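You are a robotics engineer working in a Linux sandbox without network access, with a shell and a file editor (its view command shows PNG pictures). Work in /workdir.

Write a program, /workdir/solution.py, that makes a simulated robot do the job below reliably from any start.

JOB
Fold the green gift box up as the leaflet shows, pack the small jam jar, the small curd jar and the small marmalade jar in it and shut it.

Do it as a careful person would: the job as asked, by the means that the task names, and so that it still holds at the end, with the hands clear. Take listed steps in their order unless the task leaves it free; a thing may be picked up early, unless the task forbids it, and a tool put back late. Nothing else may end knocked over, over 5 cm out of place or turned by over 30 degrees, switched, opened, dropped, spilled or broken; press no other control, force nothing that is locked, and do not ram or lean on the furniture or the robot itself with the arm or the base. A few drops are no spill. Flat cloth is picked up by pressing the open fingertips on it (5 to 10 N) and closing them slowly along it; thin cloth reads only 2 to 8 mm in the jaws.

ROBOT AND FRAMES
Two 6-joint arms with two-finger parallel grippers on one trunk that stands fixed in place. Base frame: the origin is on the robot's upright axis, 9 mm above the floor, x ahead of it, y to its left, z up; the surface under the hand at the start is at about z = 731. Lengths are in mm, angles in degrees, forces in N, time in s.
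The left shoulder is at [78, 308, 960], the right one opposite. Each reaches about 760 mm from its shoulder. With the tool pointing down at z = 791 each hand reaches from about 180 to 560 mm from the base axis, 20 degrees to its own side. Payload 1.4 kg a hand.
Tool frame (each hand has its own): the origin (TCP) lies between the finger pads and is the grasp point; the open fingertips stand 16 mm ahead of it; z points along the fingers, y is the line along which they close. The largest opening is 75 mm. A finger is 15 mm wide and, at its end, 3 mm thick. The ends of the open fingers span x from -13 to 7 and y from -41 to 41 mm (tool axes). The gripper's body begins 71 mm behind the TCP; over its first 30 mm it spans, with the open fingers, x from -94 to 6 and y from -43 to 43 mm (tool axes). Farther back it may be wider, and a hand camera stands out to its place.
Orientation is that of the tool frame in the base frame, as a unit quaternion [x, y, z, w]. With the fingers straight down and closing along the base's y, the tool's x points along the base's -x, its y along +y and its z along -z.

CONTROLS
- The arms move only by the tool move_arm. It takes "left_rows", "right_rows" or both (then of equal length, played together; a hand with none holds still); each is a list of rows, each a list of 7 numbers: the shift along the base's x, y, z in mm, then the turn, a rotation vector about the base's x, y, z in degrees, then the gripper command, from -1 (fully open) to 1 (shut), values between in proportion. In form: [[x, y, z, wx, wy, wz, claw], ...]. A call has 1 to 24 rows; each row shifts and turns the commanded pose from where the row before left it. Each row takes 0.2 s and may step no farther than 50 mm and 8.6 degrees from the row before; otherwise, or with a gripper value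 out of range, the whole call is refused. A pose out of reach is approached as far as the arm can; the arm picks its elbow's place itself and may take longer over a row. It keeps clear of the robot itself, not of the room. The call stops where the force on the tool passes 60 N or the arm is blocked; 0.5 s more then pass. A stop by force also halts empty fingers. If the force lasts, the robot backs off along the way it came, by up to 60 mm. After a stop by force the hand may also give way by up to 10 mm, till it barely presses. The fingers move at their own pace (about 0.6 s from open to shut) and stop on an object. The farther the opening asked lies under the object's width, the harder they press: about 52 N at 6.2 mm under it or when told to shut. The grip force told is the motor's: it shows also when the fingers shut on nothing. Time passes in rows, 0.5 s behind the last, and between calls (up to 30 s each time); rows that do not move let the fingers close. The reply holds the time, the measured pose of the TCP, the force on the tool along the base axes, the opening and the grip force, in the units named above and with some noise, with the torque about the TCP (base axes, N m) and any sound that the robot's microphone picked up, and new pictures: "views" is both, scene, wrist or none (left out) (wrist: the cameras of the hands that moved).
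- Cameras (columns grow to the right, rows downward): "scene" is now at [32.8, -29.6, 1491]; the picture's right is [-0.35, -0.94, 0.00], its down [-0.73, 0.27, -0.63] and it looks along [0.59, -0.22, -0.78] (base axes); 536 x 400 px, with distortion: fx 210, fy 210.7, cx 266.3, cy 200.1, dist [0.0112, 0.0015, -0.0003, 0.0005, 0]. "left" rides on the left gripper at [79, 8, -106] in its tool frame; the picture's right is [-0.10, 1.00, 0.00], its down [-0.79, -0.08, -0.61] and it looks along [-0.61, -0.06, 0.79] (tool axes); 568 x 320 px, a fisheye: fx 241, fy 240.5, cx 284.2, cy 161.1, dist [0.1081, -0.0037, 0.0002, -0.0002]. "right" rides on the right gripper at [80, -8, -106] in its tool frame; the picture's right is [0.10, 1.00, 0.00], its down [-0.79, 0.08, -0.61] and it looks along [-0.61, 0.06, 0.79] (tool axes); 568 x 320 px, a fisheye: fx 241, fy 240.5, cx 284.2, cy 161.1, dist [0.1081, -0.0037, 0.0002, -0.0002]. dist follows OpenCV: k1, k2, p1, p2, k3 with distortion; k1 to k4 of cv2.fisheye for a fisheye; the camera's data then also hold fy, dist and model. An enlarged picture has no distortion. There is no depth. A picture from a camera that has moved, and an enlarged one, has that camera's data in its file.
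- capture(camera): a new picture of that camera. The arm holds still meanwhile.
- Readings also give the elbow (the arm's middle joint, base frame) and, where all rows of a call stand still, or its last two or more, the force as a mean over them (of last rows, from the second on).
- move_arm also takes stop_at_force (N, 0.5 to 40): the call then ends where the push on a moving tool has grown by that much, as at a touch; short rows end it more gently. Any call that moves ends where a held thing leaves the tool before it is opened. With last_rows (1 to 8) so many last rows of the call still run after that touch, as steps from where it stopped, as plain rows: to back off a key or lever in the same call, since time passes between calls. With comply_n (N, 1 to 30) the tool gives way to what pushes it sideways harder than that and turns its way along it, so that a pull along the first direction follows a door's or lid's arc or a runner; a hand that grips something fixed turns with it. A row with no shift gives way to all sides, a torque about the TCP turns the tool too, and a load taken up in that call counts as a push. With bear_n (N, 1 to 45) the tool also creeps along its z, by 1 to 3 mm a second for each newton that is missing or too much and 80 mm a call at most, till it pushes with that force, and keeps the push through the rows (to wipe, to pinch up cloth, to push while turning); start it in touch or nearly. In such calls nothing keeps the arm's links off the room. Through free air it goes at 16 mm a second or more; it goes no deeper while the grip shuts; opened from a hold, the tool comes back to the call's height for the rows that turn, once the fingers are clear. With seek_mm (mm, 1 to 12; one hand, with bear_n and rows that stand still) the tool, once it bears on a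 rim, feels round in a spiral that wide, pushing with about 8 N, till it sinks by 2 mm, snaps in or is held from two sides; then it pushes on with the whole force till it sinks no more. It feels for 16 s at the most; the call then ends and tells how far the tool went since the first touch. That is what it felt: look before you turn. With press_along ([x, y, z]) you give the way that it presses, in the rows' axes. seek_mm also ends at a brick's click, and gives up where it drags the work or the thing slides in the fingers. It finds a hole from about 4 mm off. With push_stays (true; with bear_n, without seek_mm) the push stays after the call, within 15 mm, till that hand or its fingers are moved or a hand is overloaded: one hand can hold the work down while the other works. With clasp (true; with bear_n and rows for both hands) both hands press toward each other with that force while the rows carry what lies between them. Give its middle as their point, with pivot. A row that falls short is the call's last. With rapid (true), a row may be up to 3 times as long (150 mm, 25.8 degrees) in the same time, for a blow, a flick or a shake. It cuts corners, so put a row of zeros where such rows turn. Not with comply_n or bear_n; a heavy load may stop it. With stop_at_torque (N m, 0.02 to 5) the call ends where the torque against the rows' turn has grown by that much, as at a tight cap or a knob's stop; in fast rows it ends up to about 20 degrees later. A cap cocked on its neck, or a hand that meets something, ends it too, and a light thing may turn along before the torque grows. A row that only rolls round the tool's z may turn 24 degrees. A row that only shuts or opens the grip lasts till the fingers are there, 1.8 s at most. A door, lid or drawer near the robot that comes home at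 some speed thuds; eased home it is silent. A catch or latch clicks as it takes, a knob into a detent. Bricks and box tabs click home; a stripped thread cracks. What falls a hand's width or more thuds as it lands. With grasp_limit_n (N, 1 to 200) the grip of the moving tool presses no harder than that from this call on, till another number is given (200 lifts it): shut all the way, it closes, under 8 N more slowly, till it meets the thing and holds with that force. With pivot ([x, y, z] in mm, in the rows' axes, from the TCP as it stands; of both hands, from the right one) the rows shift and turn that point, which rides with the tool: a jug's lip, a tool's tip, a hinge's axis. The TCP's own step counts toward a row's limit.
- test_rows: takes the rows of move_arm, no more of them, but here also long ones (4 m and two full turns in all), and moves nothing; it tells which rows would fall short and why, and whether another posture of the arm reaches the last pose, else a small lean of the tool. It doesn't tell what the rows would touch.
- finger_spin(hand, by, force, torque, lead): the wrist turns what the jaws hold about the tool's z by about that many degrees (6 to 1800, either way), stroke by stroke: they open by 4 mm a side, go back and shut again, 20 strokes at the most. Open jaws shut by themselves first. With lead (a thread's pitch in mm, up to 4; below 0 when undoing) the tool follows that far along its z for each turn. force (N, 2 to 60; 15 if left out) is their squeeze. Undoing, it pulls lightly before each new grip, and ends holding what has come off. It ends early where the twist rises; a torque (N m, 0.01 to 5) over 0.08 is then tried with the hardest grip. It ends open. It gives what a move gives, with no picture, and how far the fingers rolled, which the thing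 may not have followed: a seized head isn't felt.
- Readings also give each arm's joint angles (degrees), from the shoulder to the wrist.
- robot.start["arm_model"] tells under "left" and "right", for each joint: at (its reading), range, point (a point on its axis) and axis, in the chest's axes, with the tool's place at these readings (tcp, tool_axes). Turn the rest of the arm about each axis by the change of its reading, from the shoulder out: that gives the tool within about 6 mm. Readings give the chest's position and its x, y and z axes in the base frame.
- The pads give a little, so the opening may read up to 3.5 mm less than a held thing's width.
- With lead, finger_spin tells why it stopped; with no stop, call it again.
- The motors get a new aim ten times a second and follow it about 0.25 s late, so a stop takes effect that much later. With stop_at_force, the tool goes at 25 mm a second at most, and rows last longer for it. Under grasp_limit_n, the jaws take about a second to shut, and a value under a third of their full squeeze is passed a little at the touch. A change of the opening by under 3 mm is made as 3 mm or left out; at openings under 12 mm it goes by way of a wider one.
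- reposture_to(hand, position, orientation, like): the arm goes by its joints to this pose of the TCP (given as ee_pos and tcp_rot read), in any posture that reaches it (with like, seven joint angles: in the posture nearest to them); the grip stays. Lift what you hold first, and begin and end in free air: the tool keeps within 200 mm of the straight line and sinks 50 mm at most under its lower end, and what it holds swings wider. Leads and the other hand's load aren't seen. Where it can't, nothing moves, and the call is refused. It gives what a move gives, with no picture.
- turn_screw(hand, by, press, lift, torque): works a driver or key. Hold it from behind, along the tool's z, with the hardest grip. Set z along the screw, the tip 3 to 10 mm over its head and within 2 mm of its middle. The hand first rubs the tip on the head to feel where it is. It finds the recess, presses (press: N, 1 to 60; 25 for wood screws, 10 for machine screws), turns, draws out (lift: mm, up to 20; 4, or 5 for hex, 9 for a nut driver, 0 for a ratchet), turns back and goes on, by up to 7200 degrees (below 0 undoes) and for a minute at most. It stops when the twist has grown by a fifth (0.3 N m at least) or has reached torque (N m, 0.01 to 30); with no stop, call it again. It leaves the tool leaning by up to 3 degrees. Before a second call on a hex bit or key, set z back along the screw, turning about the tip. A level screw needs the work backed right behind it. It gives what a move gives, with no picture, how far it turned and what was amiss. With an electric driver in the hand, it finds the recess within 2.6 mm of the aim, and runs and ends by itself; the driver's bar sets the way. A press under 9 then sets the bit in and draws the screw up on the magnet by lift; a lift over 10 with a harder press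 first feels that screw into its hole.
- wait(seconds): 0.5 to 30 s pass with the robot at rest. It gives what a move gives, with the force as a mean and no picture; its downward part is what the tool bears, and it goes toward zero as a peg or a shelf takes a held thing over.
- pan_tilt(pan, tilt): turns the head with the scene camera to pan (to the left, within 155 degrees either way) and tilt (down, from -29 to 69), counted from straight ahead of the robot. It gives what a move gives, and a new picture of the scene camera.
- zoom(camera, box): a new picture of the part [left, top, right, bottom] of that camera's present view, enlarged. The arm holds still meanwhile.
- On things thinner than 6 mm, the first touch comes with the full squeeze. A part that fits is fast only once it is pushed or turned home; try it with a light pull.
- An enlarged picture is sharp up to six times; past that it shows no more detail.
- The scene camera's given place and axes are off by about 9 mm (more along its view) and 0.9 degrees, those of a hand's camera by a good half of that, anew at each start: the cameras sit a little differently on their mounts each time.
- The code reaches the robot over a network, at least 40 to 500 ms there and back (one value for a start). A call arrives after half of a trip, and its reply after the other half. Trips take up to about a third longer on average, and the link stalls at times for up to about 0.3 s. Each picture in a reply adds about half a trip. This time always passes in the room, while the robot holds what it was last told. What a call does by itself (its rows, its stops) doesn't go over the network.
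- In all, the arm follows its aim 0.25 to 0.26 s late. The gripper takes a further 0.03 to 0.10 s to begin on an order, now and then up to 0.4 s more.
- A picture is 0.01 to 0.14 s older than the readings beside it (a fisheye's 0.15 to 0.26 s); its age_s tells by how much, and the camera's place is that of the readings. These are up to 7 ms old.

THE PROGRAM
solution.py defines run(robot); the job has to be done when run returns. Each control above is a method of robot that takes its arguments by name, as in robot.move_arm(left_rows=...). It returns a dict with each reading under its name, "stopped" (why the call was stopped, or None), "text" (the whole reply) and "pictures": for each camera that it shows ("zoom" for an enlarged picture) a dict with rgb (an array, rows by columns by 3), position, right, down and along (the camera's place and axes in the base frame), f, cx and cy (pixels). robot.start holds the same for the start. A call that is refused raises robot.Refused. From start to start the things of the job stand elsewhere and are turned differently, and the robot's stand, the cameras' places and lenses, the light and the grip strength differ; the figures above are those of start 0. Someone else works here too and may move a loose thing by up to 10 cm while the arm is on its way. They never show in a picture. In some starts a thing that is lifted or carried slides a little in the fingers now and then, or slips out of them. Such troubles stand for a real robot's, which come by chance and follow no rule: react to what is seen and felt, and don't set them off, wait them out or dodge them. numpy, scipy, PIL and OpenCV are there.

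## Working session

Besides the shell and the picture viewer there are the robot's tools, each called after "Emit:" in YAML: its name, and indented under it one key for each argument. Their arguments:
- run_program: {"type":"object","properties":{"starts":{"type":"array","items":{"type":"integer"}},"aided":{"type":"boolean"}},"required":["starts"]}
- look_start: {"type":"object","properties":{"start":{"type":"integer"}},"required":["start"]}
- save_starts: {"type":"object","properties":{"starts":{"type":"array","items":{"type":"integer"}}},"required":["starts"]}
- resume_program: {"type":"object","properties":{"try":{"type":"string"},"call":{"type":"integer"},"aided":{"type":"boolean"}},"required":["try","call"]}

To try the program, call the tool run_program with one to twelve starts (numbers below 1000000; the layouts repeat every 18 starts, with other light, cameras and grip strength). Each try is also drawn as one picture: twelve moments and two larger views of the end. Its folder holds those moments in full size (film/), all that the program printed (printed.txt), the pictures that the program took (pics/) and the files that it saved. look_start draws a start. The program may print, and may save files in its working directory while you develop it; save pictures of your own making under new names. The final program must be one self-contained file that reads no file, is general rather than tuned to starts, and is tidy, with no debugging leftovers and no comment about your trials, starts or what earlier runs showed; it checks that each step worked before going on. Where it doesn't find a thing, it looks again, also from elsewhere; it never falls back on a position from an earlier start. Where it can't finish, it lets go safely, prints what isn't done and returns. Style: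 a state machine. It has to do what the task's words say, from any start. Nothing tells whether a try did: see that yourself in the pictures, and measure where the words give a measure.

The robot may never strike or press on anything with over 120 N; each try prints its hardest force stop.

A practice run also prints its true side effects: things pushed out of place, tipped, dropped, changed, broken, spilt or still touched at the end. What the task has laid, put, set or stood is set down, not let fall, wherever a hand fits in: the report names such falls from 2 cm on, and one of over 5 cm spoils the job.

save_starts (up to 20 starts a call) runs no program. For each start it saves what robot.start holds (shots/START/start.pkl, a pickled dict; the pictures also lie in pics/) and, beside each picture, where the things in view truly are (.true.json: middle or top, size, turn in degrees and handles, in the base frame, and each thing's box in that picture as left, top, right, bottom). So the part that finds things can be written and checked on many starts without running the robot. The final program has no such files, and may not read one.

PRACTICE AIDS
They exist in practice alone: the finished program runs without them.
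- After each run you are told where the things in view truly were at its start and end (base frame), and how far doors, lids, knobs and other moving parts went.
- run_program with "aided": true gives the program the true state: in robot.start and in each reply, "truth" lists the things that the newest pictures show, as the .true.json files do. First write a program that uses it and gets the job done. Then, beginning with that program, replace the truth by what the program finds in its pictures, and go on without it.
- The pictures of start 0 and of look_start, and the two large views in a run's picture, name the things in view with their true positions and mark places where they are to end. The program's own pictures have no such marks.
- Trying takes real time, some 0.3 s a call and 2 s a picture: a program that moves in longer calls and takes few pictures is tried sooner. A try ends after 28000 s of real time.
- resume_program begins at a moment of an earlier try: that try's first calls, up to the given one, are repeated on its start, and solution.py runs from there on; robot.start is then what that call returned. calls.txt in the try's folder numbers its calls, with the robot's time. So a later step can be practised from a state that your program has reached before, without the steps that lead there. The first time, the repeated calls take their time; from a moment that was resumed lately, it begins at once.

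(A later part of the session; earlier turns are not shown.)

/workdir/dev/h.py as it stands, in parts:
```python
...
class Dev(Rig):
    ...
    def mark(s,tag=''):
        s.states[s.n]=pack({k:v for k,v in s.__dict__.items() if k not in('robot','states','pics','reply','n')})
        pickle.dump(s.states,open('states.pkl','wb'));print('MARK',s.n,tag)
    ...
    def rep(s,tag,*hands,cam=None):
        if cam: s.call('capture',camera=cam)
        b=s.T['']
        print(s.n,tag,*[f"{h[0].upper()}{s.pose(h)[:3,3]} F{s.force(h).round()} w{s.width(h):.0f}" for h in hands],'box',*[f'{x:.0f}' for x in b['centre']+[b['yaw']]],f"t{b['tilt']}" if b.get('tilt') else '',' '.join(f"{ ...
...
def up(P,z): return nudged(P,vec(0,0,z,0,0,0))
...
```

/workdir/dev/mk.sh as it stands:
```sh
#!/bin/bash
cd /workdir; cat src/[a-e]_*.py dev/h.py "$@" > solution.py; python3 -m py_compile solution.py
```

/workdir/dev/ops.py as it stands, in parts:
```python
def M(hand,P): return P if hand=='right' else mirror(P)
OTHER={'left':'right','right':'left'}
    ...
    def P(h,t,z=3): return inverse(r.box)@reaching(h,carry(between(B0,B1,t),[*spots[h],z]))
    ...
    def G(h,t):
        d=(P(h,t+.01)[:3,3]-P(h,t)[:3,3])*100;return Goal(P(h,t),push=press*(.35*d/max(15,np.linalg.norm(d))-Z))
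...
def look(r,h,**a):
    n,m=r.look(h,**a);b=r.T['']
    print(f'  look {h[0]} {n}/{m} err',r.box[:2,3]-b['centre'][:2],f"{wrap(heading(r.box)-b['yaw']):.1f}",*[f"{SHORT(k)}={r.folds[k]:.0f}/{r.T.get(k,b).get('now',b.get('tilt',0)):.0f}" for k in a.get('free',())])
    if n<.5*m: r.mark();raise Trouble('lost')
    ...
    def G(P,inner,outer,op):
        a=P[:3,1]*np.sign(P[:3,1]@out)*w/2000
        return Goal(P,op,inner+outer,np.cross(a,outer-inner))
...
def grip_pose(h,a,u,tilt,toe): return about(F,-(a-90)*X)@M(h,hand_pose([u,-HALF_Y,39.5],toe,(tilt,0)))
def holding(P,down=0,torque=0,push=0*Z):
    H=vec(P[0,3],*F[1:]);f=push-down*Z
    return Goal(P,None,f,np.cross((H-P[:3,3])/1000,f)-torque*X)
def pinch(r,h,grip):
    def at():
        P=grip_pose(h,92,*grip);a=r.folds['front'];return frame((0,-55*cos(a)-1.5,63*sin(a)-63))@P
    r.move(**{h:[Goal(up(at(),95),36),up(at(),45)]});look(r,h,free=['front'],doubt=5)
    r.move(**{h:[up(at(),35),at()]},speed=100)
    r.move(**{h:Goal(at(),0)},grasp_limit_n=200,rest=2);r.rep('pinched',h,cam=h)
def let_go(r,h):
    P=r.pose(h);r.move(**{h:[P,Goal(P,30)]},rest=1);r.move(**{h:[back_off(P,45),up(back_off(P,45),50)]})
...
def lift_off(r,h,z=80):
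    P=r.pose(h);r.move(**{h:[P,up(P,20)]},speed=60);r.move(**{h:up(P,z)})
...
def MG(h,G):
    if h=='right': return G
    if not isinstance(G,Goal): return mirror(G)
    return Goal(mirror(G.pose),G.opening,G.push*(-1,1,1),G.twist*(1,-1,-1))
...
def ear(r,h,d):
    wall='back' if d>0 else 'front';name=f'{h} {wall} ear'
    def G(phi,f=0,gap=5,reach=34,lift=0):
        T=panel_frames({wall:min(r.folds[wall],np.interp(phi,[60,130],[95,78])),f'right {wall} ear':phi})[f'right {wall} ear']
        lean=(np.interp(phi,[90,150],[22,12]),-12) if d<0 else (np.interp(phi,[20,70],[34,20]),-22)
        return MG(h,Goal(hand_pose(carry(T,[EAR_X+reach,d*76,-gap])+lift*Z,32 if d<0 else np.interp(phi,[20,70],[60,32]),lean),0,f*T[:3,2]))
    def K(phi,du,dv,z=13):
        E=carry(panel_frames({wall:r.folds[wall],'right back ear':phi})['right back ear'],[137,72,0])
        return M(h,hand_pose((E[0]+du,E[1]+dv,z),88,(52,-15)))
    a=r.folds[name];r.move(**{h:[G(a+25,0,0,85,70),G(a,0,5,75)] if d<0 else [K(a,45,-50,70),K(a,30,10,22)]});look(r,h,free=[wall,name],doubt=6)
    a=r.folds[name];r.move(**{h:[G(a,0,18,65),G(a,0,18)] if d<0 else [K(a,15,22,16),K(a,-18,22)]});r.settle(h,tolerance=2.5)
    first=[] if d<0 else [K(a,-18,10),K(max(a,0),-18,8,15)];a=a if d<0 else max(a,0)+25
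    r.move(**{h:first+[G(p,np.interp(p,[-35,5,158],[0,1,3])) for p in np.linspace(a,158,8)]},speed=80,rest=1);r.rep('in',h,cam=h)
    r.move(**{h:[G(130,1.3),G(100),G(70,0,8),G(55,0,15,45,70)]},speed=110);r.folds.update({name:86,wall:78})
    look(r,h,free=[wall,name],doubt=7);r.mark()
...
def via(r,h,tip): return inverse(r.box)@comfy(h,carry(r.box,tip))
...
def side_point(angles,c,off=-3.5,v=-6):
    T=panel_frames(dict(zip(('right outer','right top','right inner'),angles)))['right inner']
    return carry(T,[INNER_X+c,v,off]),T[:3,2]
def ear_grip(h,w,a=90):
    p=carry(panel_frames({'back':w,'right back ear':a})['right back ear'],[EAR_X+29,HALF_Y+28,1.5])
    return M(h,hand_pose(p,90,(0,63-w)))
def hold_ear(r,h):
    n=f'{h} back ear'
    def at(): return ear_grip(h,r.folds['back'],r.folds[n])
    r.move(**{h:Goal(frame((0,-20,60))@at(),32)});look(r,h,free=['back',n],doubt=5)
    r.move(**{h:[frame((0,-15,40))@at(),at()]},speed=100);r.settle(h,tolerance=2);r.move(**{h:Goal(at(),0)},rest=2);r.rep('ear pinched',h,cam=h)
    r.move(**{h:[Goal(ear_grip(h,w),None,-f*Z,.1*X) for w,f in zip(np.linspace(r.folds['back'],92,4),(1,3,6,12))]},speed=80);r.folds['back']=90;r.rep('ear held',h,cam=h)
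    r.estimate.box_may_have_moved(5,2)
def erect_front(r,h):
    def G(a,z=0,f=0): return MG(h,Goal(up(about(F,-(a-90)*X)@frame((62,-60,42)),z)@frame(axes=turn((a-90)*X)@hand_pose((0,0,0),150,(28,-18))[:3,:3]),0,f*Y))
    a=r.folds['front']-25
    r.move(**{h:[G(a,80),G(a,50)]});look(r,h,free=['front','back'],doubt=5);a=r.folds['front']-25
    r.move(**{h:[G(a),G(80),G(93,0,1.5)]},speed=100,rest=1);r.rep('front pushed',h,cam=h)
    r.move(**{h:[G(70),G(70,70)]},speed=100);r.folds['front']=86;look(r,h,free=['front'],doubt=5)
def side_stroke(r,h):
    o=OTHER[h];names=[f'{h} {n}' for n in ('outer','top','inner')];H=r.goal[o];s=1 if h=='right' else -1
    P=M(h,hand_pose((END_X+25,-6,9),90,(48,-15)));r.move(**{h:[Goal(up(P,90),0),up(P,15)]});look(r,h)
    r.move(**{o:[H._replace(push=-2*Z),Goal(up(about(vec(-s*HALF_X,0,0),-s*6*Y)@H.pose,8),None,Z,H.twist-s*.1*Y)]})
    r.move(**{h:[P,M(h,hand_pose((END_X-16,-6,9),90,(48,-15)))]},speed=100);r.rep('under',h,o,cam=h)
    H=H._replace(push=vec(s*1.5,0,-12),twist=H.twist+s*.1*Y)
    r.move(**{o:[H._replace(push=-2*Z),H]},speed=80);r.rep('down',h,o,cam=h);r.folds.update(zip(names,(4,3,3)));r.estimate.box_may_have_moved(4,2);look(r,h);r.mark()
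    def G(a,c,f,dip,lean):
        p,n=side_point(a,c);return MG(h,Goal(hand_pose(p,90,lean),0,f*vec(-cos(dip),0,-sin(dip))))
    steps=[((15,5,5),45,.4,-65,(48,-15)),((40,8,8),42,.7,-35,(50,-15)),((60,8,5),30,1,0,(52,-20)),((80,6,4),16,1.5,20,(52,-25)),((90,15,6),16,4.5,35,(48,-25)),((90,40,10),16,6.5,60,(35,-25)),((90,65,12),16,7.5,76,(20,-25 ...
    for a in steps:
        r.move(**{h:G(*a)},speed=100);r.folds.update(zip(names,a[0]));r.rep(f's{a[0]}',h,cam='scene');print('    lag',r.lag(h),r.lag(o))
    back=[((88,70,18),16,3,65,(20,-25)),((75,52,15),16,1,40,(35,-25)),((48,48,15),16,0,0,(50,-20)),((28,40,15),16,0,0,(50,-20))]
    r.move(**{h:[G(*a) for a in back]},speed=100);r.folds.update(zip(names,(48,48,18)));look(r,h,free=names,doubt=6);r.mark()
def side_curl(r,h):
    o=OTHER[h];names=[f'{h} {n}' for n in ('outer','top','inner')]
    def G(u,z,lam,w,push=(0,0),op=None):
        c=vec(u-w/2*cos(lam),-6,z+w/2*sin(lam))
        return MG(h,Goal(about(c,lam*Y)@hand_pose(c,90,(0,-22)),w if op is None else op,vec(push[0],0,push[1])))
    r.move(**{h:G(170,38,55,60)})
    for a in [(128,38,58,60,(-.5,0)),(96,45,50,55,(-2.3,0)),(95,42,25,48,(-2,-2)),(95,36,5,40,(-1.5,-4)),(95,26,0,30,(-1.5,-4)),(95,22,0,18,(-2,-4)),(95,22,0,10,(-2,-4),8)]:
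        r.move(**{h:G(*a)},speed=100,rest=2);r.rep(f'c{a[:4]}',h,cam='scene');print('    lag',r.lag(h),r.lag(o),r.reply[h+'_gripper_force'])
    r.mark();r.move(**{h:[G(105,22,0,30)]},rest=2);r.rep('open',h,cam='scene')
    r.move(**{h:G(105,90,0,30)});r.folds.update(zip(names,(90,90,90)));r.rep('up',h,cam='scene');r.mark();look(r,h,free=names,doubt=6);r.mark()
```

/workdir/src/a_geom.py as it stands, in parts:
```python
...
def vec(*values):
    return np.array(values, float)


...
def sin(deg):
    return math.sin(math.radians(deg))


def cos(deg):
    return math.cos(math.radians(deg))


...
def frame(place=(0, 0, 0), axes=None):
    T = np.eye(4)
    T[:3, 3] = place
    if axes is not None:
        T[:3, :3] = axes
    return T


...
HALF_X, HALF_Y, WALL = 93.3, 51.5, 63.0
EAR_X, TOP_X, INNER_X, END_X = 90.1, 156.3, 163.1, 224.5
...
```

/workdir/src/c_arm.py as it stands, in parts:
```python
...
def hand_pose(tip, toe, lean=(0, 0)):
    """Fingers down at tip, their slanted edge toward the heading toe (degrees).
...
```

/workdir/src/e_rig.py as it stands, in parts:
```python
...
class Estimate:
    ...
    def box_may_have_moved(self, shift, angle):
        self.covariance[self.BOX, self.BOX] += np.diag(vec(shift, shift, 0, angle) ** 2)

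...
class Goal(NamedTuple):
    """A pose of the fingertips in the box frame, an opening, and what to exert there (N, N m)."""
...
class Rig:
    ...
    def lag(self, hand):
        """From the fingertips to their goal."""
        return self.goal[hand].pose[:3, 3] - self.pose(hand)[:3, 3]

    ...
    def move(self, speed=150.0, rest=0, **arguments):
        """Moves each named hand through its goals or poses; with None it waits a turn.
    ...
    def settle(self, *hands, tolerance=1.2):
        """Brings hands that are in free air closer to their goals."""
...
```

View /workdir/view/m.png

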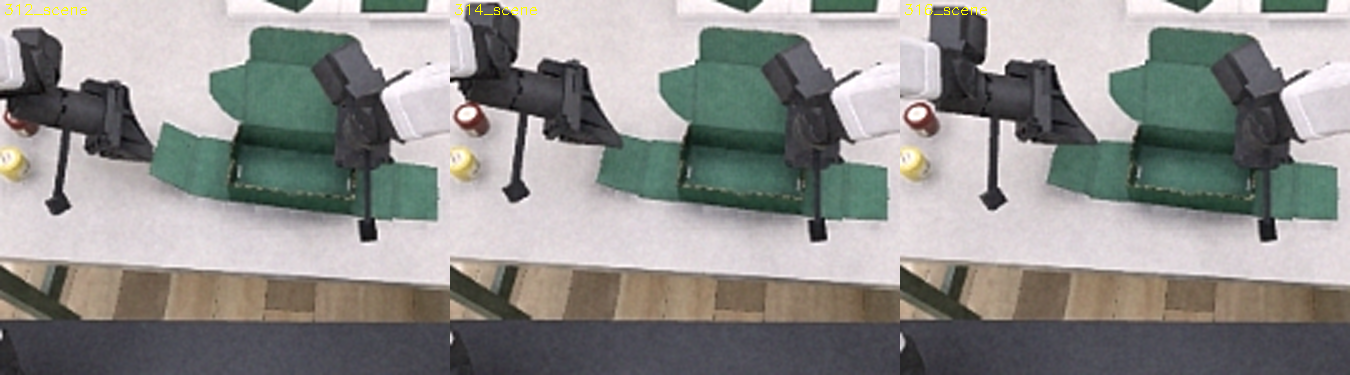

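```bash
cd /workdir && python3 - <<'E'
s=open('dev/ops.py').read()
s=s.replace("np.interp(phi,[60,130],[95,78])","np.interp(phi,[40,140],[95,low])").replace("name=f'{h} {wall} ear'\n    def G(phi","name=f'{h} {wall} ear';low=78 if r.folds[f'{OTHER[h]} {wall} ear']<-20 else 60-4*d\n    def G(phi").replace("{name:86,wall:78}","{name:88,wall:low+2}")
s=s.replace("r.move(**{h:[Goal(ear_grip(h,w),None,-f*Z,.1*X) for w,f in zip(np.linspace(r.folds['back'],92,4),(1,3,6,12))]},speed=80);r.folds['back']=90","r.move(**{h:[ear_held(h,w,-f*Z) for w,f in zip(np.linspace(r.folds['back'],80,3),(3,8,12))]},speed=80);r.folds['back']=80")
s=s.replace("def hold_ear(r,h):","def ear_held(h,w,f):\n    P=ear_grip(h,w);return Goal(P,None,f,X*(np.cross(vec(0,HALF_Y,0)-P[:3,3],f)[0]/1000+.03+.03*max(0,w-82)))\ndef hold_ear(r,h):")
s=s.replace("        r.move(**{h:G(*a)},speed=100);r.folds.update(zip(names,a[0]));r.rep(f's","        if a[0][1]==15: K=ear_held(o,91,H.push);H=K._replace(twist=K.twist+s*.1*Y);r.folds['back']=91\n        r.move(**{h:G(*a),o:H},speed=100);r.folds.update(zip(names,a[0]));r.rep(f's")
open('dev/ops.py','w').write(s)
E
cat > dev/e46.py <<'E'
def run(robot):
    r=Dev(robot,('068_start10',227));ear(r,'left',1);lift_off(r,'right',110);r.move(left=via(r,'left',(-170,-60,130)))
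    hold_ear(r,'right');erect_front(r,'left');r.mark();side_stroke(r,'left');side_curl(r,'left')
E
dev/mk.sh dev/ops.py dev/e46.py;  python3 dev/dry.py | grep -E "jm|gap|aims|Err|calls|hands"
```

```text
  ~~ hold_ear 237 [ 92.  22. 101.] r.aimjm 8, r.jm 8
  ~~ hold_ear 239 [91. 42. 41.] r.jm 9
  ~~ hold_ear 240 [91. 42. 41.] r.jm 10, r.f+:rbe 3, r.f-:rbe 3
  ~~ hold_ear 242 [90. 28. 34.] r.jm 9, r.f+:rbe 1, r.f-:rbe 1
calls to 298
```

Emit:
resume_program:
  try: "068_start10"
  call: 227
  aided: true

```text
start 10: the program crashed; ended at 427 s after 34 calls; force stops 0; side effects: preserves box right back ear is still touched; picture: runs/071_start10/film.png
truly, at the start (base frame, mm): green gift box middle [378.0, 13.0, 750.0], turned -66.0 degrees; small jam jar middle [547.0, 221.0, 768.0], turned -179.0 degrees; green gift box inside top [381.0, 14.0, 751.0], turned -66.0 degrees; small curd jar middle [448.0, 307.0, 768.0], turned 30.0 degrees; small marmalade jar middle [609.0, -188.0, 768.0], turned 60.0 degrees; green gift box right front ear middle [350.0, -124.0, 750.0], turned to -0.0 degrees (shut 90.0, open 0.0); green gift box front wall middle [302.0, -22.0, 750.0], turned to 0.0 degrees (shut 90.0, open 0.0); green gift box right outer wall middle [429.0, -101.0, 750.0], turned to -0.0 degrees (shut 90.0, open 0.0); green gift box right wall top middle [444.0, -133.0, 750.0], turned to -0.0 degrees (shut 90.0, open 0.0); green gift box right inner wall middle [458.0, -164.0, 750.0], turned to -0.0 degrees (shut 90.0, open 0.0); green gift box right back ear middle [498.0, -56.0, 750.0], turned to 0.0 degrees (shut 90.0, open 0.0); green gift box left front ear middle [257.0, 81.0, 750.0], turned to -0.0 degrees (shut 90.0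, open 0.0); green gift box back wall middle [454.0, 47.0, 750.0], turned to -0.0 degrees (shut 90.0, open 0.0); green gift box left outer wall middle [326.0, 126.0, 750.0], turned to -0.0 degrees (shut 90.0, open 0.0); green gift box left wall top middle [312.0, 158.0, 750.0], turned to -0.0 degrees (shut 90.0, open 0.0); green gift box left back ear middle [406.0, 149.0, 750.0], turned to 0.0 degrees (shut 90.0, open 0.0)
truly, at the end (base frame, mm): green gift box middle [464.0, 28.0, 750.0], turned -120.0 degrees; small jam jar middle [500.0, 449.0, 768.0], turned -150.0 degrees; green gift box inside top [467.0, 26.0, 751.0], turned -120.0 degrees; small curd jar middle [418.0, 444.0, 768.0], turned 31.0 degrees; small marmalade jar middle [460.0, -416.0, 768.0], turned -8.0 degrees; green gift box right back ear middle [445.0, -76.0, 782.0], turned to 64.1 degrees (shut 90.0, open 0.0); green gift box right outer wall middle [401.0, -80.0, 750.0], turned to 0.7 degrees (shut 90.0, open 0.0); green gift box right front ear middle [391.0, -35.0, 781.0], turned to 86.6 degrees (shut 90.0, open 0.0); green gift box right wall top middle [383.0, -110.0, 750.0], turned to 0.1 degrees (shut 90.0, open 0.0); green gift box right lid wing middle [493.0, -111.0, 848.0], turned to 0.1 degrees (shut 90.0, open 0.0); green gift box right inner wall middle [366.0, -139.0, 751.0], turned to -0.0 degrees (shut 90.0, open 0.0); green gift box back wall middle [512.0, 0.0, 781.0], turned to 81.1 degrees (shut 90.0, open 0.0); green gift box left front ear middle [482.0, 121.0, 781.0], turned to 90.3 degrees (shut 90.0, open 0.0); green gift box front wall middle [418.0, 55.0, 781.0], turned to 86.5 degrees (shut 90.0, open 0.0); green gift box lid middle [546.0, -20.0, 848.0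], turned to -34.7 degrees (shut 90.0, open 0.0); green gift box left wall top middle [544.0, 166.0, 751.0], turned to 0.1 degrees (shut 90.0, open 0.0)
truly, parts that move: green gift box right front ear turns from 90 (shut) to 0 (open) degrees: -0 at the start, -32.6 to 172 on the way, 86.6 at the end; green gift box front wall turns from 90 (shut) to 0 (open) degrees: 0 at the start, 0 to 90.2 on the way, 86.5 at the end; green gift box right outer wall turns from 90 (shut) to 0 (open) degrees: -0 at the start, -0 to 1 on the way, 0.7 at the end; green gift box right wall top turns from 90 (shut) to 0 (open) degrees: -0 at the start, -0 to 0.1 on the way, 0.1 at the end; green gift box right inner wall turns from 90 (shut) to 0 (open) degrees: -0 at the start, -0 to -0 on the way, -0 at the end; green gift box right back ear turns from 90 (shut) to 0 (open) degrees: 0 at the start, -32 to 165.7 on the way, 64.1 at the end; green gift box left front ear turns from 90 (shut) to 0 (open) degrees: -0 at the start, -32.8 to 170.4 on the way, 90.3 at the end; green gift box back wall turns from 90 (shut) to 0 (open) degrees: -0 at the start, -0 to 86.4 on the way, 81.1 at the end
  look l 220/235 err [ 3.4 -0. ] 0.6 back=79/78 lbe=-32/-33
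234 in L[-63.5  62.6  40. ] F[ 3.  2. -4.] w0 box 413 8 750 -91  lbe=153 rfe=88 front=68 back=52 rbe=87 lfe=90 lid=-35
  look l 280/317 err [ 3.3 -0.1] 0.6 back=59/59 lbe=81/81
MARK 236 
  look r 346/368 err [3.8 0.8] 0.4 back=58/60 rbe=87/87
245 ear pinched R[91.9 41.7 40.5] F[ 1. -1. -1.] w2 box 412 6 750 -91  rbe=89 rfe=87 back=60 lid=-35 front=68 lfe=90
247 ear held R[90.3 25.4 32.3] F[  0.  -2. -11.] w2 box 414 7 750 -93  rbe=88 rfe=87 back=82 front=68 lid=-35 lfe=90
  look l 283/313 err [0.9 0.5] 0.2 front=69/68 back=80/82
251 front pushed L[-62.7 -49.   50.6] F[ 2.  2. -5.] w0 box 415 8 754 -93 t5 rbe=88 lfe=90 rfe=87 ro=1 front=90 back=86 lbe=81
  look l 276/343 err [ 0.5 -1.2] 0.0 front=88/87
MARK 253 
  look l 260/324 err [ 1.7 -0.7] 0.1
258 under L[-207.3   -2.8   15. ] F[ 1. -0. -1.] w0 R[91.6 15.7 41.1] F[0. 0. 1.] w2 box 461 19 753 -128 t2 rbe=55 rfe=87 back=75 lfe=90 lid=-35 front=87
260 down L[-207.4   -2.9   14.9] F[ 1. -1. -1.] w0 R[80.1 27.2 31.7] F[  1.  -2. -10.] w2 box 464 28 750 -120  rbe=64 rfe=87 back=81 lfe=90 front=86 lid=-35
  look l 177/331 err [-20.7  30.3] 3.7
MARK 261 
Traceback (most recent call last):
  File "solution.py", line 1032, in run
    hold_ear(r,'right');erect_front(r,'left');r.mark();side_stroke(r,'left');side_curl(r,'left')
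                                                       ~~~~~~~~~~~^^^^^^^^^^
  File "solution.py", line 1017, in side_stroke
    r.move(**{h:G(*a),o:H},speed=100);r.folds.update(zip(names,a[0]));r.rep(f's{a[0]}',h,cam='scene');print('    lag',r.lag(h),r.lag(o))
    ~~~~~~^^^^^^^^^^^^^^^^^^^^^^^^^^^
  File "solution.py", line 779, in move
    q=joints_for(h,s.box@P);raise RuntimeError(f'{h} margin {P[:3,3]} {q}')
                            ^^^^^^^^^^^^^^^^^^^^^^^^^^^^^^^^^^^^^^^^^^^^^^^
RuntimeError: left margin [-203.4   -6.    34.6] None
```

```bash
cd /workdir && cut -c1-170 runs/071_start10/printed.txt | head -34
```

```text
  look l 220/235 err [ 3.4 -0. ] 0.6 back=79/78 lbe=-32/-33
234 in L[-63.5  62.6  40. ] F[ 3.  2. -4.] w0 box 413 8 750 -91  lbe=153 rfe=88 front=68 back=52 rbe=87 lfe=90 lid=-35
  look l 280/317 err [ 3.3 -0.1] 0.6 back=59/59 lbe=81/81
MARK 236 
  look r 346/368 err [3.8 0.8] 0.4 back=58/60 rbe=87/87
245 ear pinched R[91.9 41.7 40.5] F[ 1. -1. -1.] w2 box 412 6 750 -91  rbe=89 rfe=87 back=60 lid=-35 front=68 lfe=90
247 ear held R[90.3 25.4 32.3] F[  0.  -2. -11.] w2 box 414 7 750 -93  rbe=88 rfe=87 back=82 front=68 lid=-35 lfe=90
  look l 283/313 err [0.9 0.5] 0.2 front=69/68 back=80/82
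251 front pushed L[-62.7 -49.   50.6] F[ 2.  2. -5.] w0 box 415 8 754 -93 t5 rbe=88 lfe=90 rfe=87 ro=1 front=90 back=86 lbe=81
  look l 276/343 err [ 0.5 -1.2] 0.0 front=88/87
MARK 253 
  look l 260/324 err [ 1.7 -0.7] 0.1
258 under L[-207.3   -2.8   15. ] F[ 1. -0. -1.] w0 R[91.6 15.7 41.1] F[0. 0. 1.] w2 box 461 19 753 -128 t2 rbe=55 rfe=87 back=75 lfe=90 lid=-35 front=87
260 down L[-207.4   -2.9   14.9] F[ 1. -1. -1.] w0 R[80.1 27.2 31.7] F[  1.  -2. -10.] w2 box 464 28 750 -120  rbe=64 rfe=87 back=81 lfe=90 front=86 lid=-35
  look l 177/331 err [-20.7  30.3] 3.7
MARK 261 
Traceback (most recent call last):
  File "solution.py", line 1032, in run
    hold_ear(r,'right');erect_front(r,'left');r.mark();side_stroke(r,'left');side_curl(r,'left')
                                                       ~~~~~~~~~~~^^^^^^^^^^
  File "solution.py", line 1017, in side_stroke
    r.move(**{h:G(*a),o:H},speed=100);r.folds.update(zip(names,a[0]));r.rep(f's{a[0]}',h,cam='scene');print('    lag',r.lag(h),r.lag(o))
    ~~~~~~^^^^^^^^^^^^^^^^^^^^^^^^^^^
  File "solution.py", line 779, in move
    q=joints_for(h,s.box@P);raise RuntimeError(f'{h} margin {P[:3,3]} {q}')
                            ^^^^^^^^^^^^^^^^^^^^^^^^^^^^^^^^^^^^^^^^^^^^^^^
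RuntimeError: left margin [-203.4   -6.    34.6] None
```

```bash
cd /workdir && python3 - <<'E'
s=open('dev/ops.py').read()
a=s.index("def ear_held");b=s.index("def side_curl")
s=s[:a]+'''def erect_back(r,h):
    n=f'{h} back ear'
    def at(w): return ear_grip(h,w,r.folds[n])
    r.move(**{h:Goal(frame((0,-20,65))@at(r.folds['back']),32)});look(r,h,free=['back',n],doubt=5);w=r.folds['back']
    r.move(**{h:[frame((0,-15,40))@at(w),at(w)]},speed=100);r.settle(h,tolerance=2);r.move(**{h:Goal(at(w),0)},rest=2);r.rep('ear pinched',h,cam=h)
    r.move(**{h:[Goal(at(a),None,-Z,.05*X) for a in np.linspace(w,91,3)]},speed=80,rest=1);r.rep('ear held',h,cam=h)
    r.move(**{h:[at(86),Goal(at(86),30)]},speed=40,rest=1);r.move(**{h:frame((0,-30,70))@at(86)});r.folds['back']=83;look(r,h,free=['back'],doubt=5);r.mark()
HOLD=(45,32,180)
def side_goal(h,a,c,f,dip,lean):
    p,n=side_point(a,c);return MG(h,Goal(hand_pose(p,90,lean),0,f*vec(-cos(dip),0,-sin(dip))))
def side_names(h): return [f'{h} {n}' for n in ('outer','top','inner')]
def side_raise(r,h):
    o=OTHER[h];names=side_names(h)
    P=M(h,hand_pose((END_X+25,-25,9),90,(48,-15)));r.move(**{h:[Goal(up(P,90),0),up(P,15)]})
    pinch(r,o,HOLD);H=grip_pose(o,90,*HOLD);r.move(**{o:[holding(H,2,.06),up(grip_pose(o,82,*HOLD),30)]});r.folds['front']=90
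    r.move(**{h:[P,M(h,hand_pose((END_X-16,-25,9),90,(48,-15)))]},speed=100);r.rep('under',h,o,cam=h)
    r.move(**{o:[holding(H,2,.06),holding(H,14,.06)]},speed=80);r.rep('down',h,o,cam=h)
    steps=[((15,5,5),45,.4,-65,(48,-15)),((40,8,8),42,.7,-35,(50,-15)),((62,8,6),40,1,-10,(52,-20)),((84,10,8),40,1.3,10,(52,-25))]
    r.move(**{h:[side_goal(h,*a) for a in steps]},speed=100);r.rep('raised',h,cam='scene')
    r.move(**{h:[side_goal(h,(a,4,3),40,0,0,(52,-20)) for a in (62,45,28)]});r.folds.update(zip(names,(46,3,2)));r.estimate.box_may_have_moved(5,2);look(r,h,free=names,doubt=5);r.mark()
def over_side(r,h): return M(h,hand_pose((190,-15,140),90,(22,-18)))
def side_crease(r,h):
    o=OTHER[h];names=side_names(h);a=r.folds[names[0]]
    r.move(**{h:[Goal(over_side(r,h),0),M(h,hand_pose((235,-10,85),90,(45,-20))),side_goal(h,(a-14,4,3),40,0,0,(54,-20)),side_goal(h,(a-8,4,3),18,0,0,(56,-20))]})
    steps=[((62,6,4),16,1,-10,(54,-22)),((80,6,4),16,1.5,20,(52,-25)),((90,15,6),16,4.5,35,(48,-25)),((90,40,10),16,6.5,60,(35,-25)),((90,65,12),16,7.5,76,(20,-25)),((90,92,15),16,9,83,(10,-25)),((90,92,35),16,12,83,(8,-25))]
    for a in steps:
        r.move(**{h:side_goal(h,*a)},speed=100);r.folds.update(zip(names,a[0]));r.rep(f's{a[0]}',h,cam='scene');print('    lag',r.lag(h),r.lag(o))
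    back=[((88,70,18),16,3,65,(20,-25)),((75,52,15),16,1,40,(35,-25)),((48,48,15),16,0,0,(50,-20)),((28,40,15),16,0,0,(50,-20))]
    r.move(**{h:[side_goal(h,*a) for a in back]},speed=100);r.folds.update(zip(names,(48,48,18)));look(r,h,free=names,doubt=6);r.mark()
'''+s[b:]
s=s.replace("hand_pose(p,90,(0,63-w))","hand_pose(p,90,(0,60-w))")
open('dev/ops.py','w').write(s)
E
cat > dev/e46.py <<'E'
def run(robot):
    r=Dev(robot,('071_start10',236));lift_off(r,'right',110);h='left'
    side_raise(r,h);r.move(left=[M(h,hand_pose((235,-10,85),90,(45,-20))),over_side(r,h)]);erect_back(r,h);side_crease(r,h);side_curl(r,h)
E
dev/mk.sh dev/ops.py dev/e46.py;  python3 dev/dry.py | grep -v side_curl
```

```text
  ~~ lift_off 236 [42. -5. 24.] r.f-:rfe 2
  ~~ pinch 242 [ 45. -72.  35.] r.f+:front 0, r.f-:front 0
  ~~ side_raise 244 [ 45. -57.  69.] r.f+:front 0
  ~~ side_raise 247 [ 45. -52.  40.] r.f+:front 0, r.f-:front 0
MARK 253 
  ~~ erect_back 257 [-95.  42.  40.] l.f+:lbe 3, l.f-:lbe 3
  ~~ erect_back 259 [-95.  22.  29.] l.f+:lbe 1, l.f-:lbe 1
  ~~ erect_back 261 [-95.  25.  31.] l.f+:lbe 3, l.f-:lbe 3
MARK 264 
  ~~ side_crease 265 [-135.   -6.   77.] l.f+:li 0, l.f-:li 0
  ~~ side_crease 267 [-110.   -6.   86.] l.f+:li 0, l.f-:li 0
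  ~~ side_crease 269 [-90.  -6.  88.] l.f+:li 3, l.f-:li 0
MARK 281 
MARK 296 
MARK 300 
MARK 301 
calls to 301
```

Emit:
resume_program:
  try: "071_start10"
  call: 236
  aided: true

```text
start 10: the program ran to its end; ended at 481 s after 67 calls; force stops 0; side effects: preserves box front is still touched; picture: runs/072_start10/film.png
truly, at the start (base frame, mm): green gift box middle [378.0, 13.0, 750.0], turned -66.0 degrees; small jam jar middle [547.0, 221.0, 768.0], turned -179.0 degrees; green gift box inside top [381.0, 14.0, 751.0], turned -66.0 degrees; small curd jar middle [448.0, 307.0, 768.0], turned 30.0 degrees; small marmalade jar middle [609.0, -188.0, 768.0], turned 60.0 degrees; green gift box right front ear middle [350.0, -124.0, 750.0], turned to -0.0 degrees (shut 90.0, open 0.0); green gift box front wall middle [302.0, -22.0, 750.0], turned to 0.0 degrees (shut 90.0, open 0.0); green gift box right outer wall middle [429.0, -101.0, 750.0], turned to -0.0 degrees (shut 90.0, open 0.0); green gift box right wall top middle [444.0, -133.0, 750.0], turned to -0.0 degrees (shut 90.0, open 0.0); green gift box right inner wall middle [458.0, -164.0, 750.0], turned to -0.0 degrees (shut 90.0, open 0.0); green gift box right back ear middle [498.0, -56.0, 750.0], turned to 0.0 degrees (shut 90.0, open 0.0); green gift box left front ear middle [257.0, 81.0, 750.0], turned to -0.0 degrees (shut 90.0, open 0.0); green gift box back wall middle [454.0, 47.0, 750.0], turned to -0.0 degrees (shut 90.0, open 0.0); green gift box left outer wall middle [326.0, 126.0, 750.0], turned to -0.0 degrees (shut 90.0, open 0.0); green gift box left wall top middle [312.0, 158.0, 750.0], turned to -0.0 degrees (shut 90.0, open 0.0);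 green gift box left back ear middle [406.0, 149.0, 750.0], turned to 0.0 degrees (shut 90.0, open 0.0)
truly, at the end (base frame, mm): green gift box middle [406.0, 2.0, 750.0], turned -92.0 degrees; small jam jar middle [500.0, 449.0, 768.0], turned -150.0 degrees; green gift box inside top [410.0, 2.0, 751.0], turned -92.0 degrees; small curd jar middle [418.0, 444.0, 768.0], turned 31.0 degrees; small marmalade jar middle [460.0, -416.0, 768.0], turned -8.0 degrees; green gift box left inner wall middle [410.0, 108.0, 821.0], turned to 62.3 degrees (shut 90.0, open 0.0); green gift box right front ear middle [376.0, -88.0, 779.0], turned to 87.1 degrees (shut 90.0, open 0.0); green gift box front wall middle [356.0, 3.0, 781.0], turned to 91.7 degrees (shut 90.0, open 0.0); green gift box left wall top middle [410.0, 134.0, 803.0], turned to 36.2 degrees (shut 90.0, open 0.0); green gift box left front ear middle [381.0, 93.0, 779.0], turned to 89.7 degrees (shut 90.0, open 0.0); green gift box left outer wall middle [410.0, 115.0, 774.0], turned to 51.6 degrees (shut 90.0, open 0.0); green gift box left back ear middle [444.0, 94.0, 783.0], turned to 81.1 degrees (shut 90.0, open 0.0); green gift box right back ear middle [439.0, -90.0, 783.0], turned to 87.3 degrees (shut 90.0, open 0.0); green gift box right outer wall middle [403.0, -123.0, 750.0], turned to 0.2 degrees (shut 90.0, open 0.0); green gift box left lid wing middle [508.0, 104.0, 847.0], turned to 0.1 degrees (shut 90.0, open 0.0); green gift box back wall middle [464.0, 0.0, 781.0], turned to 79.4 degrees (shut 90.0, open 0.0)
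truly, parts that move: green gift box right front ear turns from 90 (shut) to 0 (open) degrees: -0 at the start, -0 to 87.7 on the way, 87.1 at the end; green gift box front wall turns from 90 (shut) to 0 (open) degrees: 0 at the start, 0 to 92.7 on the way, 91.7 at the end; green gift box right outer wall turns from 90 (shut) to 0 (open) degrees: -0 at the start, -0 to 0.2 on the way, 0.2 at the end; green gift box right wall top turns from 90 (shut) to 0 (open) degrees: -0 at the start, -0 to -0 on the way, 0 at the end; green gift box right inner wall turns from 90 (shut) to 0 (open) degrees: -0 at the start, -0 to -0 on the way, -0 at the end; green gift box right back ear turns from 90 (shut) to 0 (open) degrees: 0 at the start, 0 to 87.4 on the way, 87.3 at the end; green gift box left front ear turns from 90 (shut) to 0 (open) degrees: -0 at the start, -0 to 103.2 on the way, 89.7 at the end; green gift box back wall turns from 90 (shut) to 0 (open) degrees: -0 at the start, -0 to 90.5 on the way, 79.4 at the end
 -0.3  3.5]
275 s(90, 40, 10) L[-93.2 -14.4  73. ] F[ 5.  0. -5.] w0 box 406 2 750 -92  lt=6 li=2 rfe=87 front=92 lo=90 lfe=91 lbe=91 rbe=87 back=80
    lag [13.3  8.4 10.8] [ 0.4 -0.3  3.5]
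277 s(90, 65, 12) L[-92.3 -14.3  72.8] F[  7.   2. -13.] w0 box 406 2 750 -92  li=2 lt=8 rfe=87 front=92 lo=91 lfe=99 lbe=92 rbe=87 back=80
    lag [19.6  8.3  3.1] [ 0.3 -0.4  3.5]
279 s(90, 92, 15) L[-92.2 -14.4  71.4] F[  6.   4. -19.] w0 box 406 2 750 -92  lt=10 lfe=100 lo=91 li=7 rfe=87 front=92 lbe=92 rbe=87 back=80
    lag [22.4  8.4 -7. ] [ 0.3 -0.5  3.6]
281 s(90, 92, 35) L[-96.1 -21.8  51.8] F[  4.   2. -15.] w0 box 406 2 750 -92  lt=10 lfe=100 lo=91 li=8 rfe=87 front=92 lbe=92 rbe=87 back=80
    lag [25.4 15.8  6.8] [ 0.4 -0.3  3.5]
  look l 144/194 err [3.6 0.4] 0.5 lo=50/50 lt=47/2 li=17/1
MARK 283 
286 c(128, 38, 58, 60) L[-113.5   -5.2   68.4] F[ 4.  1. -2.] w60 box 406 2 750 -92  lt=3 li=1 rfe=87 front=92 lo=88 lfe=90 lbe=89 rbe=87 back=78
    lag [ 1.4 -0.8 -5. ] [-0.5 -0.4  3.5] 0.0
288 c(96, 45, 50, 55) L[-77.   -3.6  76.2] F[ 5.  1. -3.] w55 box 406 2 750 -92  lt=38 li=11 rfe=87 lo=90 front=92 lfe=91 lbe=90 rbe=87 back=78
    lag [ -1.3  -2.4 -10.1] [-0.5 -0.4  3.5] 0.0
290 c(95, 42, 25, 48) L[-71.8  -2.7  63.6] F[ 4.  1. -6.] w48 box 406 2 750 -92  lt=56 li=29 lo=90 rfe=87 lfe=91 front=92 lbe=91 rbe=87 back=79
    lag [ -1.4  -3.3 -11.5] [-0.6 -0.4  3.5] 2.6
292 c(95, 36, 5, 40) L[-73.3  -2.   45.9] F[ 2.  1. -8.] w40 box 406 2 750 -92  lt=65 li=60 lo=90 lfe=90 rfe=87 lbe=93 front=91 rbe=87 back=79
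    lag [-1.8 -4.  -8.2] [-0.8  0.1  3.5] 1.0
294 c(95, 26, 0, 30) L[-78.9  -2.8  32.8] F[ 2.  0. -7.] w28 box 406 2 750 -92  li=86 lt=66 lo=90 lfe=90 lbe=93 rfe=87 front=91 rbe=87 back=79
    lag [-1.1 -3.2 -6.8] [-0.8  0.1  3.5] 0.9
296 c(95, 22, 0, 18) L[-84.4  -2.5  28.5] F[ 2.  1. -8.] w17 box 407 2 750 -92  li=104 lo=90 lfe=90 lt=65 lbe=92 rfe=87 front=91 rbe=87 back=79
    lag [-1.6 -3.5 -6.5] [-0.8  0.1  3.5] 1.9
298 c(95, 22, 0, 10) L[-88.1  -2.4  28.1] F[ 2.  1. -7.] w8 box 407 2 750 -92  li=116 lo=90 lfe=90 lt=64 lbe=90 rfe=87 front=91 rbe=87 back=79
    lag [-1.9 -3.6 -6.1] [-0.9  0.   3.5] 26.1
MARK 298 
300 open L[-90.7  -1.   28.3] F[ 0.  0. -3.] w30 box 407 2 750 -92  lo=89 li=107 lfe=90 lt=58 lbe=89 rfe=87 front=91 rbe=87 back=80
302 up L[-90.7  -4.7  96.4] F[ 0.  1. -2.] w30 box 406 2 750 -92  li=62 rfe=87 front=92 lt=36 lfe=90 lo=52 lbe=81 rbe=87 back=79
MARK 302 
  look l 207/294 err [4.6 0.7] 0.2 lo=90/52 lt=90/36 li=90/62
MARK 303
```

```bash
cd /workdir && cut -c1-170 runs/072_start10/printed.txt | sed 's/ r[fb]e=[0-9]*//g' | head -32
```

```text
  look r 229/258 err [3.5 0.4] 0.4 front=67/68
244 pinched R[ 39.4 -75.6  38. ] F[-0.  0. -2.] w2 box 387 12 750 -90  front=92 back=62 lfe=90 lbe=81
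247 under L[-215.2  -21.2   12.5] F[ 4.  0. -3.] w0 R[ 46.3 -61.7  69.4] F[-1.  1. -1.] w2 box 405 3 766 -91 t16 front=68 lo=3 lfe=90 back=62 lbe=81
249 down L[-214.7  -20.8   12.9] F[ 3. -0. -2.] w0 R[ 50.1 -58.9  35.8] F[ -1.   0. -14.] w2 box 405 3 750 -91  li=3 front=92 lt=4 lo=5 back=62 lfe=90 lbe=8
251 raised L[-95.8  -4.6 115.7] F[ 3.  1. -1.] w0 box 408 0 750 -93  li=7 front=92 lt=9 lo=79 lfe=90 lbe=84 back=63
  look l 224/261 err [2.5 1.5] -0.1 lo=37/37 lt=3/3 li=1/1
MARK 253 
  look l 288/337 err [ 3.5 -0.7] 0.0 back=62/63 lbe=81/81
261 ear pinched L[-93.8  38.3  39. ] F[ 0. -0. -3.] w2 box 407 1 750 -92  lbe=89 front=92 lo=37 lt=2 lfe=90 li=1 back=62
263 ear held L[-93.9  20.3  28.2] F[-0.  0. -0.] w2 box 407 2 750 -92  lbe=89 lo=37 lfe=90 front=93 lt=2 li=1 back=90
  look l 255/324 err [ 4.6 -1.6] -0.8 back=81/82
MARK 266 
269 s(62, 6, 4) L[-136.3   -4.8   81.7] F[ 3.  1. -2.] w0 box 406 2 750 -92  li=1 lt=2 front=92 lo=62 lfe=90 lbe=82 back=81
    lag [ 1.1 -1.2 -4.6] [ 0.5 -0.2  3.5]
271 s(80, 6, 4) L[-110.4   -5.3   90.2] F[ 3.  0. -2.] w0 box 406 2 750 -92  li=1 lt=3 front=92 lo=79 lfe=90 lbe=87 back=80
    lag [ 0.7 -0.7 -3.8] [ 0.5 -0.3  3.5]
273 s(90, 15, 6) L[-91.2 -13.   85.4] F[ 4.  1. -3.] w0 box 406 2 750 -92  li=4 lt=8 front=92 lo=90 lfe=90 lbe=90 back=80
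    lag [0.7 7.  2.4] [ 0.5 -0.3  3.5]
275 s(90, 40, 10) L[-93.2 -14.4  73. ] F[ 5.  0. -5.] w0 box 406 2 750 -92  lt=6 li=2 front=92 lo=90 lfe=91 lbe=91 back=80
    lag [13.3  8.4 10.8] [ 0.4 -0.3  3.5]
277 s(90, 65, 12) L[-92.3 -14.3  72.8] F[  7.   2. -13.] w0 box 406 2 750 -92  li=2 lt=8 front=92 lo=91 lfe=99 lbe=92 back=80
    lag [19.6  8.3  3.1] [ 0.3 -0.4  3.5]
279 s(90, 92, 15) L[-92.2 -14.4  71.4] F[  6.   4. -19.] w0 box 406 2 750 -92  lt=10 lfe=100 lo=91 li=7 front=92 lbe=92 back=80
    lag [22.4  8.4 -7. ] [ 0.3 -0.5  3.6]
281 s(90, 92, 35) L[-96.1 -21.8  51.8] F[  4.   2. -15.] w0 box 406 2 750 -92  lt=10 lfe=100 lo=91 li=8 front=92 lbe=92 back=80
    lag [25.4 15.8  6.8] [ 0.4 -0.3  3.5]
  look l 144/194 err [3.6 0.4] 0.5 lo=50/50 lt=47/2 li=17/1
MARK 283 
286 c(128, 38, 58, 60) L[-113.5   -5.2   68.4] F[ 4.  1. -2.] w60 box 406 2 750 -92  lt=3 li=1 front=92 lo=88 lfe=90 lbe=89 back=78
    lag [ 1.4 -0.8 -5. ] [-0.5 -0.4  3.5] 0.0
288 c(96, 45, 50, 55) L[-77.   -3.6  76.2] F[ 5.  1. -3.] w55 box 406 2 750 -92  lt=38 li=11 lo=90 front=92 lfe=91 lbe=90 back=78
    lag [ -1.3  -2.4 -10.1] [-0.5 -0.4  3.5] 0.0
```

```bash
cd /workdir && python3 - <<'E'
s=open('dev/ops.py').read()
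a=s.index("def erect_back");b=s.index("HOLD=(45")
s=s[:a]+'''def hold_ear(r,h):
    n=f'{h} back ear'
    def at(): return ear_grip(h,r.folds['back'],r.folds[n])
    r.move(**{h:Goal(frame((0,-20,65))@at(),32)});look(r,h,free=['back','front',n],doubt=5)
    r.move(**{h:[frame((0,-15,40))@at(),at()]},speed=100);r.settle(h,tolerance=2);r.move(**{h:Goal(at(),0)},rest=2)
    r.move(**{h:[Goal(ear_grip(h,w),None,-f*Z,.05*X) for w,f in zip(np.linspace(r.folds['back'],91,4),(1,3,6,14))]},speed=80);r.folds['back']=91;r.rep('ear held',h,cam=h)
    r.estimate.box_may_have_moved(5,2)
'''+s[b:]
a=s.index("def side_crease");b=s.index("def side_curl")
s=s[:a]+s[b:]
a=s.index("    r.move(**{h:G(170,38,55,60)})");b=s.index("        r.move(**{h:G(*a)},speed=100,rest=2)")
s=s[:a]+'''    r.move(**{h:G(200,22,62,45)});look(r,h,free=names,doubt=6);r.mark()
    r.move(**{h:[G(175,25,62,45),G(145,36,64,52,(-1,0))]},speed=100)
    for a in [(118,42,65,54,(-2,0)),(97,41,65,54,(-4,-3.5)),(95,40,48,49,(-2.5,-6)),(95,40,22,40,(-1.5,-7)),(95,33,5,32,(-1.5,-7)),(95,26,0,24,(-1.5,-7)),(95,24,0,16,(-1.5,-7)),(95,24,0,10,(-1.5,-7),9)]:
'''+s[b:]
open('dev/ops.py','w').write(s)
E
cat > dev/e47.py <<'E'
def run(robot):
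    r=Dev(robot,('072_start10',283));h='left';r.folds.update({'left top':2,'left inner':1})
    r.move(left=side_goal(h,(28,4,3),40,0,0,(52,-20)));let_go(r,'right');r.folds['front']=86;hold_ear(r,'right');side_curl(r,h)
E
dev/mk.sh dev/ops.py dev/e47.py;  python3 dev/dry.py | grep -E "jm|gap|aims|Err|calls|hands|table"
```

```text
calls to 316
```

Emit:
resume_program:
  try: "072_start10"
  call: 283
  aided: true

```text
start 10: the program ran to its end; ended at 498 s after 34 calls; force stops 0; side effects: preserves box right back ear is still touched; picture: runs/073_start10/film.png
truly, at the start (base frame, mm): green gift box middle [378.0, 13.0, 750.0], turned -66.0 degrees; small jam jar middle [547.0, 221.0, 768.0], turned -179.0 degrees; green gift box inside top [381.0, 14.0, 751.0], turned -66.0 degrees; small curd jar middle [448.0, 307.0, 768.0], turned 30.0 degrees; small marmalade jar middle [609.0, -188.0, 768.0], turned 60.0 degrees; green gift box right front ear middle [350.0, -124.0, 750.0], turned to -0.0 degrees (shut 90.0, open 0.0); green gift box front wall middle [302.0, -22.0, 750.0], turned to 0.0 degrees (shut 90.0, open 0.0); green gift box right outer wall middle [429.0, -101.0, 750.0], turned to -0.0 degrees (shut 90.0, open 0.0); green gift box right wall top middle [444.0, -133.0, 750.0], turned to -0.0 degrees (shut 90.0, open 0.0); green gift box right inner wall middle [458.0, -164.0, 750.0], turned to -0.0 degrees (shut 90.0, open 0.0); green gift box right back ear middle [498.0, -56.0, 750.0], turned to 0.0 degrees (shut 90.0, open 0.0); green gift box left front ear middle [257.0, 81.0, 750.0], turned to -0.0 degrees (shut 90.0, open 0.0); green gift box back wall middle [454.0, 47.0, 750.0], turned to -0.0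 degrees (shut 90.0, open 0.0); green gift box left outer wall middle [326.0, 126.0, 750.0], turned to -0.0 degrees (shut 90.0, open 0.0); green gift box left wall top middle [312.0, 158.0, 750.0], turned to -0.0 degrees (shut 90.0, open 0.0); green gift box left back ear middle [406.0, 149.0, 750.0], turned to 0.0 degrees (shut 90.0, open 0.0)
truly, at the end (base frame, mm): green gift box middle [403.0, 3.0, 750.0], turned -91.0 degrees; small jam jar middle [500.0, 449.0, 768.0], turned -150.0 degrees; green gift box inside top [407.0, 3.0, 752.0], turned -91.0 degrees; small curd jar middle [418.0, 444.0, 768.0], turned 31.0 degrees; small marmalade jar middle [460.0, -416.0, 768.0], turned -8.0 degrees; green gift box right back ear middle [430.0, -88.0, 779.0], turned to 90.5 degrees (shut 90.0, open 0.0); green gift box left inner wall middle [404.0, 107.0, 821.0], turned to 61.9 degrees (shut 90.0, open 0.0); green gift box right front ear middle [371.0, -88.0, 781.0], turned to 87.1 degrees (shut 90.0, open 0.0); green gift box right outer wall middle [401.0, -122.0, 750.0], turned to 0.5 degrees (shut 90.0, open 0.0); green gift box left wall top middle [405.0, 135.0, 804.0], turned to 39.3 degrees (shut 90.0, open 0.0); green gift box left lid wing middle [484.0, 106.0, 854.0], turned to 0.1 degrees (shut 90.0, open 0.0); green gift box right wall top middle [400.0, -157.0, 750.0], turned to 0.0 degrees (shut 90.0, open 0.0); green gift box left front ear middle [373.0, 93.0, 782.0], turned to 89.5 degrees (shut 90.0, open 0.0); green gift box left back ear middle [432.0, 93.0, 780.0], turned to 87.4 degrees (shut 90.0, open 0.0); green gift box left outer wall middle [404.0, 115.0, 775.0], turned to 51.5 degrees (shut 90.0, open 0.0); green gift box right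 lid wing middle [481.0, -104.0, 853.0], turned to 0.1 degrees (shut 90.0, open 0.0)
truly, parts that move: green gift box right front ear turns from 90 (shut) to 0 (open) degrees: -0 at the start, -0 to 87.7 on the way, 87.1 at the end; green gift box front wall turns from 90 (shut) to 0 (open) degrees: 0 at the start, 0 to 92.7 on the way, 86.7 at the end; green gift box right outer wall turns from 90 (shut) to 0 (open) degrees: -0 at the start, -0 to 0.6 on the way, 0.5 at the end; green gift box right wall top turns from 90 (shut) to 0 (open) degrees: -0 at the start, -0 to -0 on the way, 0 at the end; green gift box right inner wall turns from 90 (shut) to 0 (open) degrees: -0 at the start, -0 to -0 on the way, -0 at the end; green gift box right back ear turns from 90 (shut) to 0 (open) degrees: 0 at the start, 0 to 94.8 on the way, 90.5 at the end; green gift box left front ear turns from 90 (shut) to 0 (open) degrees: -0 at the start, -0 to 103.2 on the way, 89.5 at the end; green gift box back wall turns from 90 (shut) to 0 (open) degrees: -0 at the start, -0 to 92.4 on the way, 91.4 at the end
  look r 380/409 err [3.2 0.8] 0.3 back=79/80 front=86/87 rbe=88/87
293 ear held R[90.5 18.7 27.7] F[  0.  -1. -13.] w2 box 411 6 750 -95  rbe=86 rfe=87 li=1 lt=2 lo=48 back=92 lfe=90
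  look l 156/188 err [1.5 0.5] 0.0 lo=48/48 lt=2/2 li=1/1
MARK 295 
298 c(118, 42, 65, 54) L[-104.1   -8.3   71.9] F[ 2. -0. -1.] w55 box 410 5 750 -94  rbe=87 lt=4 li=2 rfe=87 lo=90 lfe=90 lbe=90
    lag [-2.5  2.3 -5.5] [-3.4  1.6  1.4] 0.1
300 c(97, 41, 65, 54) L[-85.3 -10.8  64.9] F[ 6.  1. -3.] w55 box 398 -2 750 -87  rbe=95 lt=19 li=11 lo=90 rfe=87 lbe=90 lfe=90
    lag [-0.3  4.8  0.6] [-3.7  1.5  1.5] 0.1
302 c(95, 40, 48, 49) L[-77.8  -8.5  56.6] F[ 2. -0. -5.] w49 box 397 -2 750 -87  lt=61 rbe=95 lo=90 lbe=90 li=12 rfe=87 lfe=90
    lag [-0.8  2.5  1.6] [-3.7  1.5  1.5] 1.1
304 c(95, 40, 22, 40) L[-77.5  -7.4  59. ] F[  4.   3. -14.] w39 box 398 -2 750 -87  lt=67 rbe=95 li=27 lo=90 rfe=87 lbe=90 lfe=90
    lag [  1.1   1.4 -11.6] [-3.6  1.7  1.3] 1.0
306 c(95, 33, 5, 32) L[-72.4  -9.1  32.5] F[-0. -0. -6.] w32 box 398 -2 750 -87  li=81 rbe=95 lo=90 lt=68 lbe=90 lfe=90 rfe=87 back=91
    lag [-6.7  3.1  1.9] [-3.4  1.5  0.9] 1.5
308 c(95, 26, 0, 24) L[-76.7 -12.9  21.3] F[-0. -0. -5.] w25 box 397 -3 750 -87  li=95 lo=89 rbe=95 lbe=89 lt=71 lfe=90 rfe=87 back=91
    lag [-6.3  6.9  4.7] [-3.6  1.5  0.9] 0.5
310 c(95, 24, 0, 16) L[-81.7 -12.9  18.5] F[ 0.  0. -6.] w17 box 397 -3 750 -87  lo=90 li=107 rbe=95 lbe=90 lt=69 lfe=90 rfe=87 back=91
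    lag [-5.3  6.9  5.5] [-3.9  1.5  1.3] 0.3
312 c(95, 24, 0, 10) L[-84.6  -8.8  18. ] F[-0. -1. -4.] w10 box 399 0 750 -89  lo=90 li=111 rbe=93 lbe=90 lt=69 lfe=90 rfe=87 back=91
    lag [-5.4  2.8  6. ] [-3.4  1.9  1.2] 23.7
MARK 312 
314 open L[-85.8  -6.   21.1] F[-1. -0.  0.] w30 box 400 1 750 -89  lo=89 li=104 rbe=92 lbe=89 lt=64 lfe=90 rfe=87 back=91
316 up L[-88.7  -5.6  95.9] F[-0.  0. -1.] w30 box 403 3 750 -91  rbe=90 li=62 rfe=87 lt=39 lfe=90 lbe=87 lo=52
MARK 316 
  look l 207/293 err [ 4.4 -0.1] 0.0 lo=92/52 lt=90/39 li=90/62
MARK 317
```

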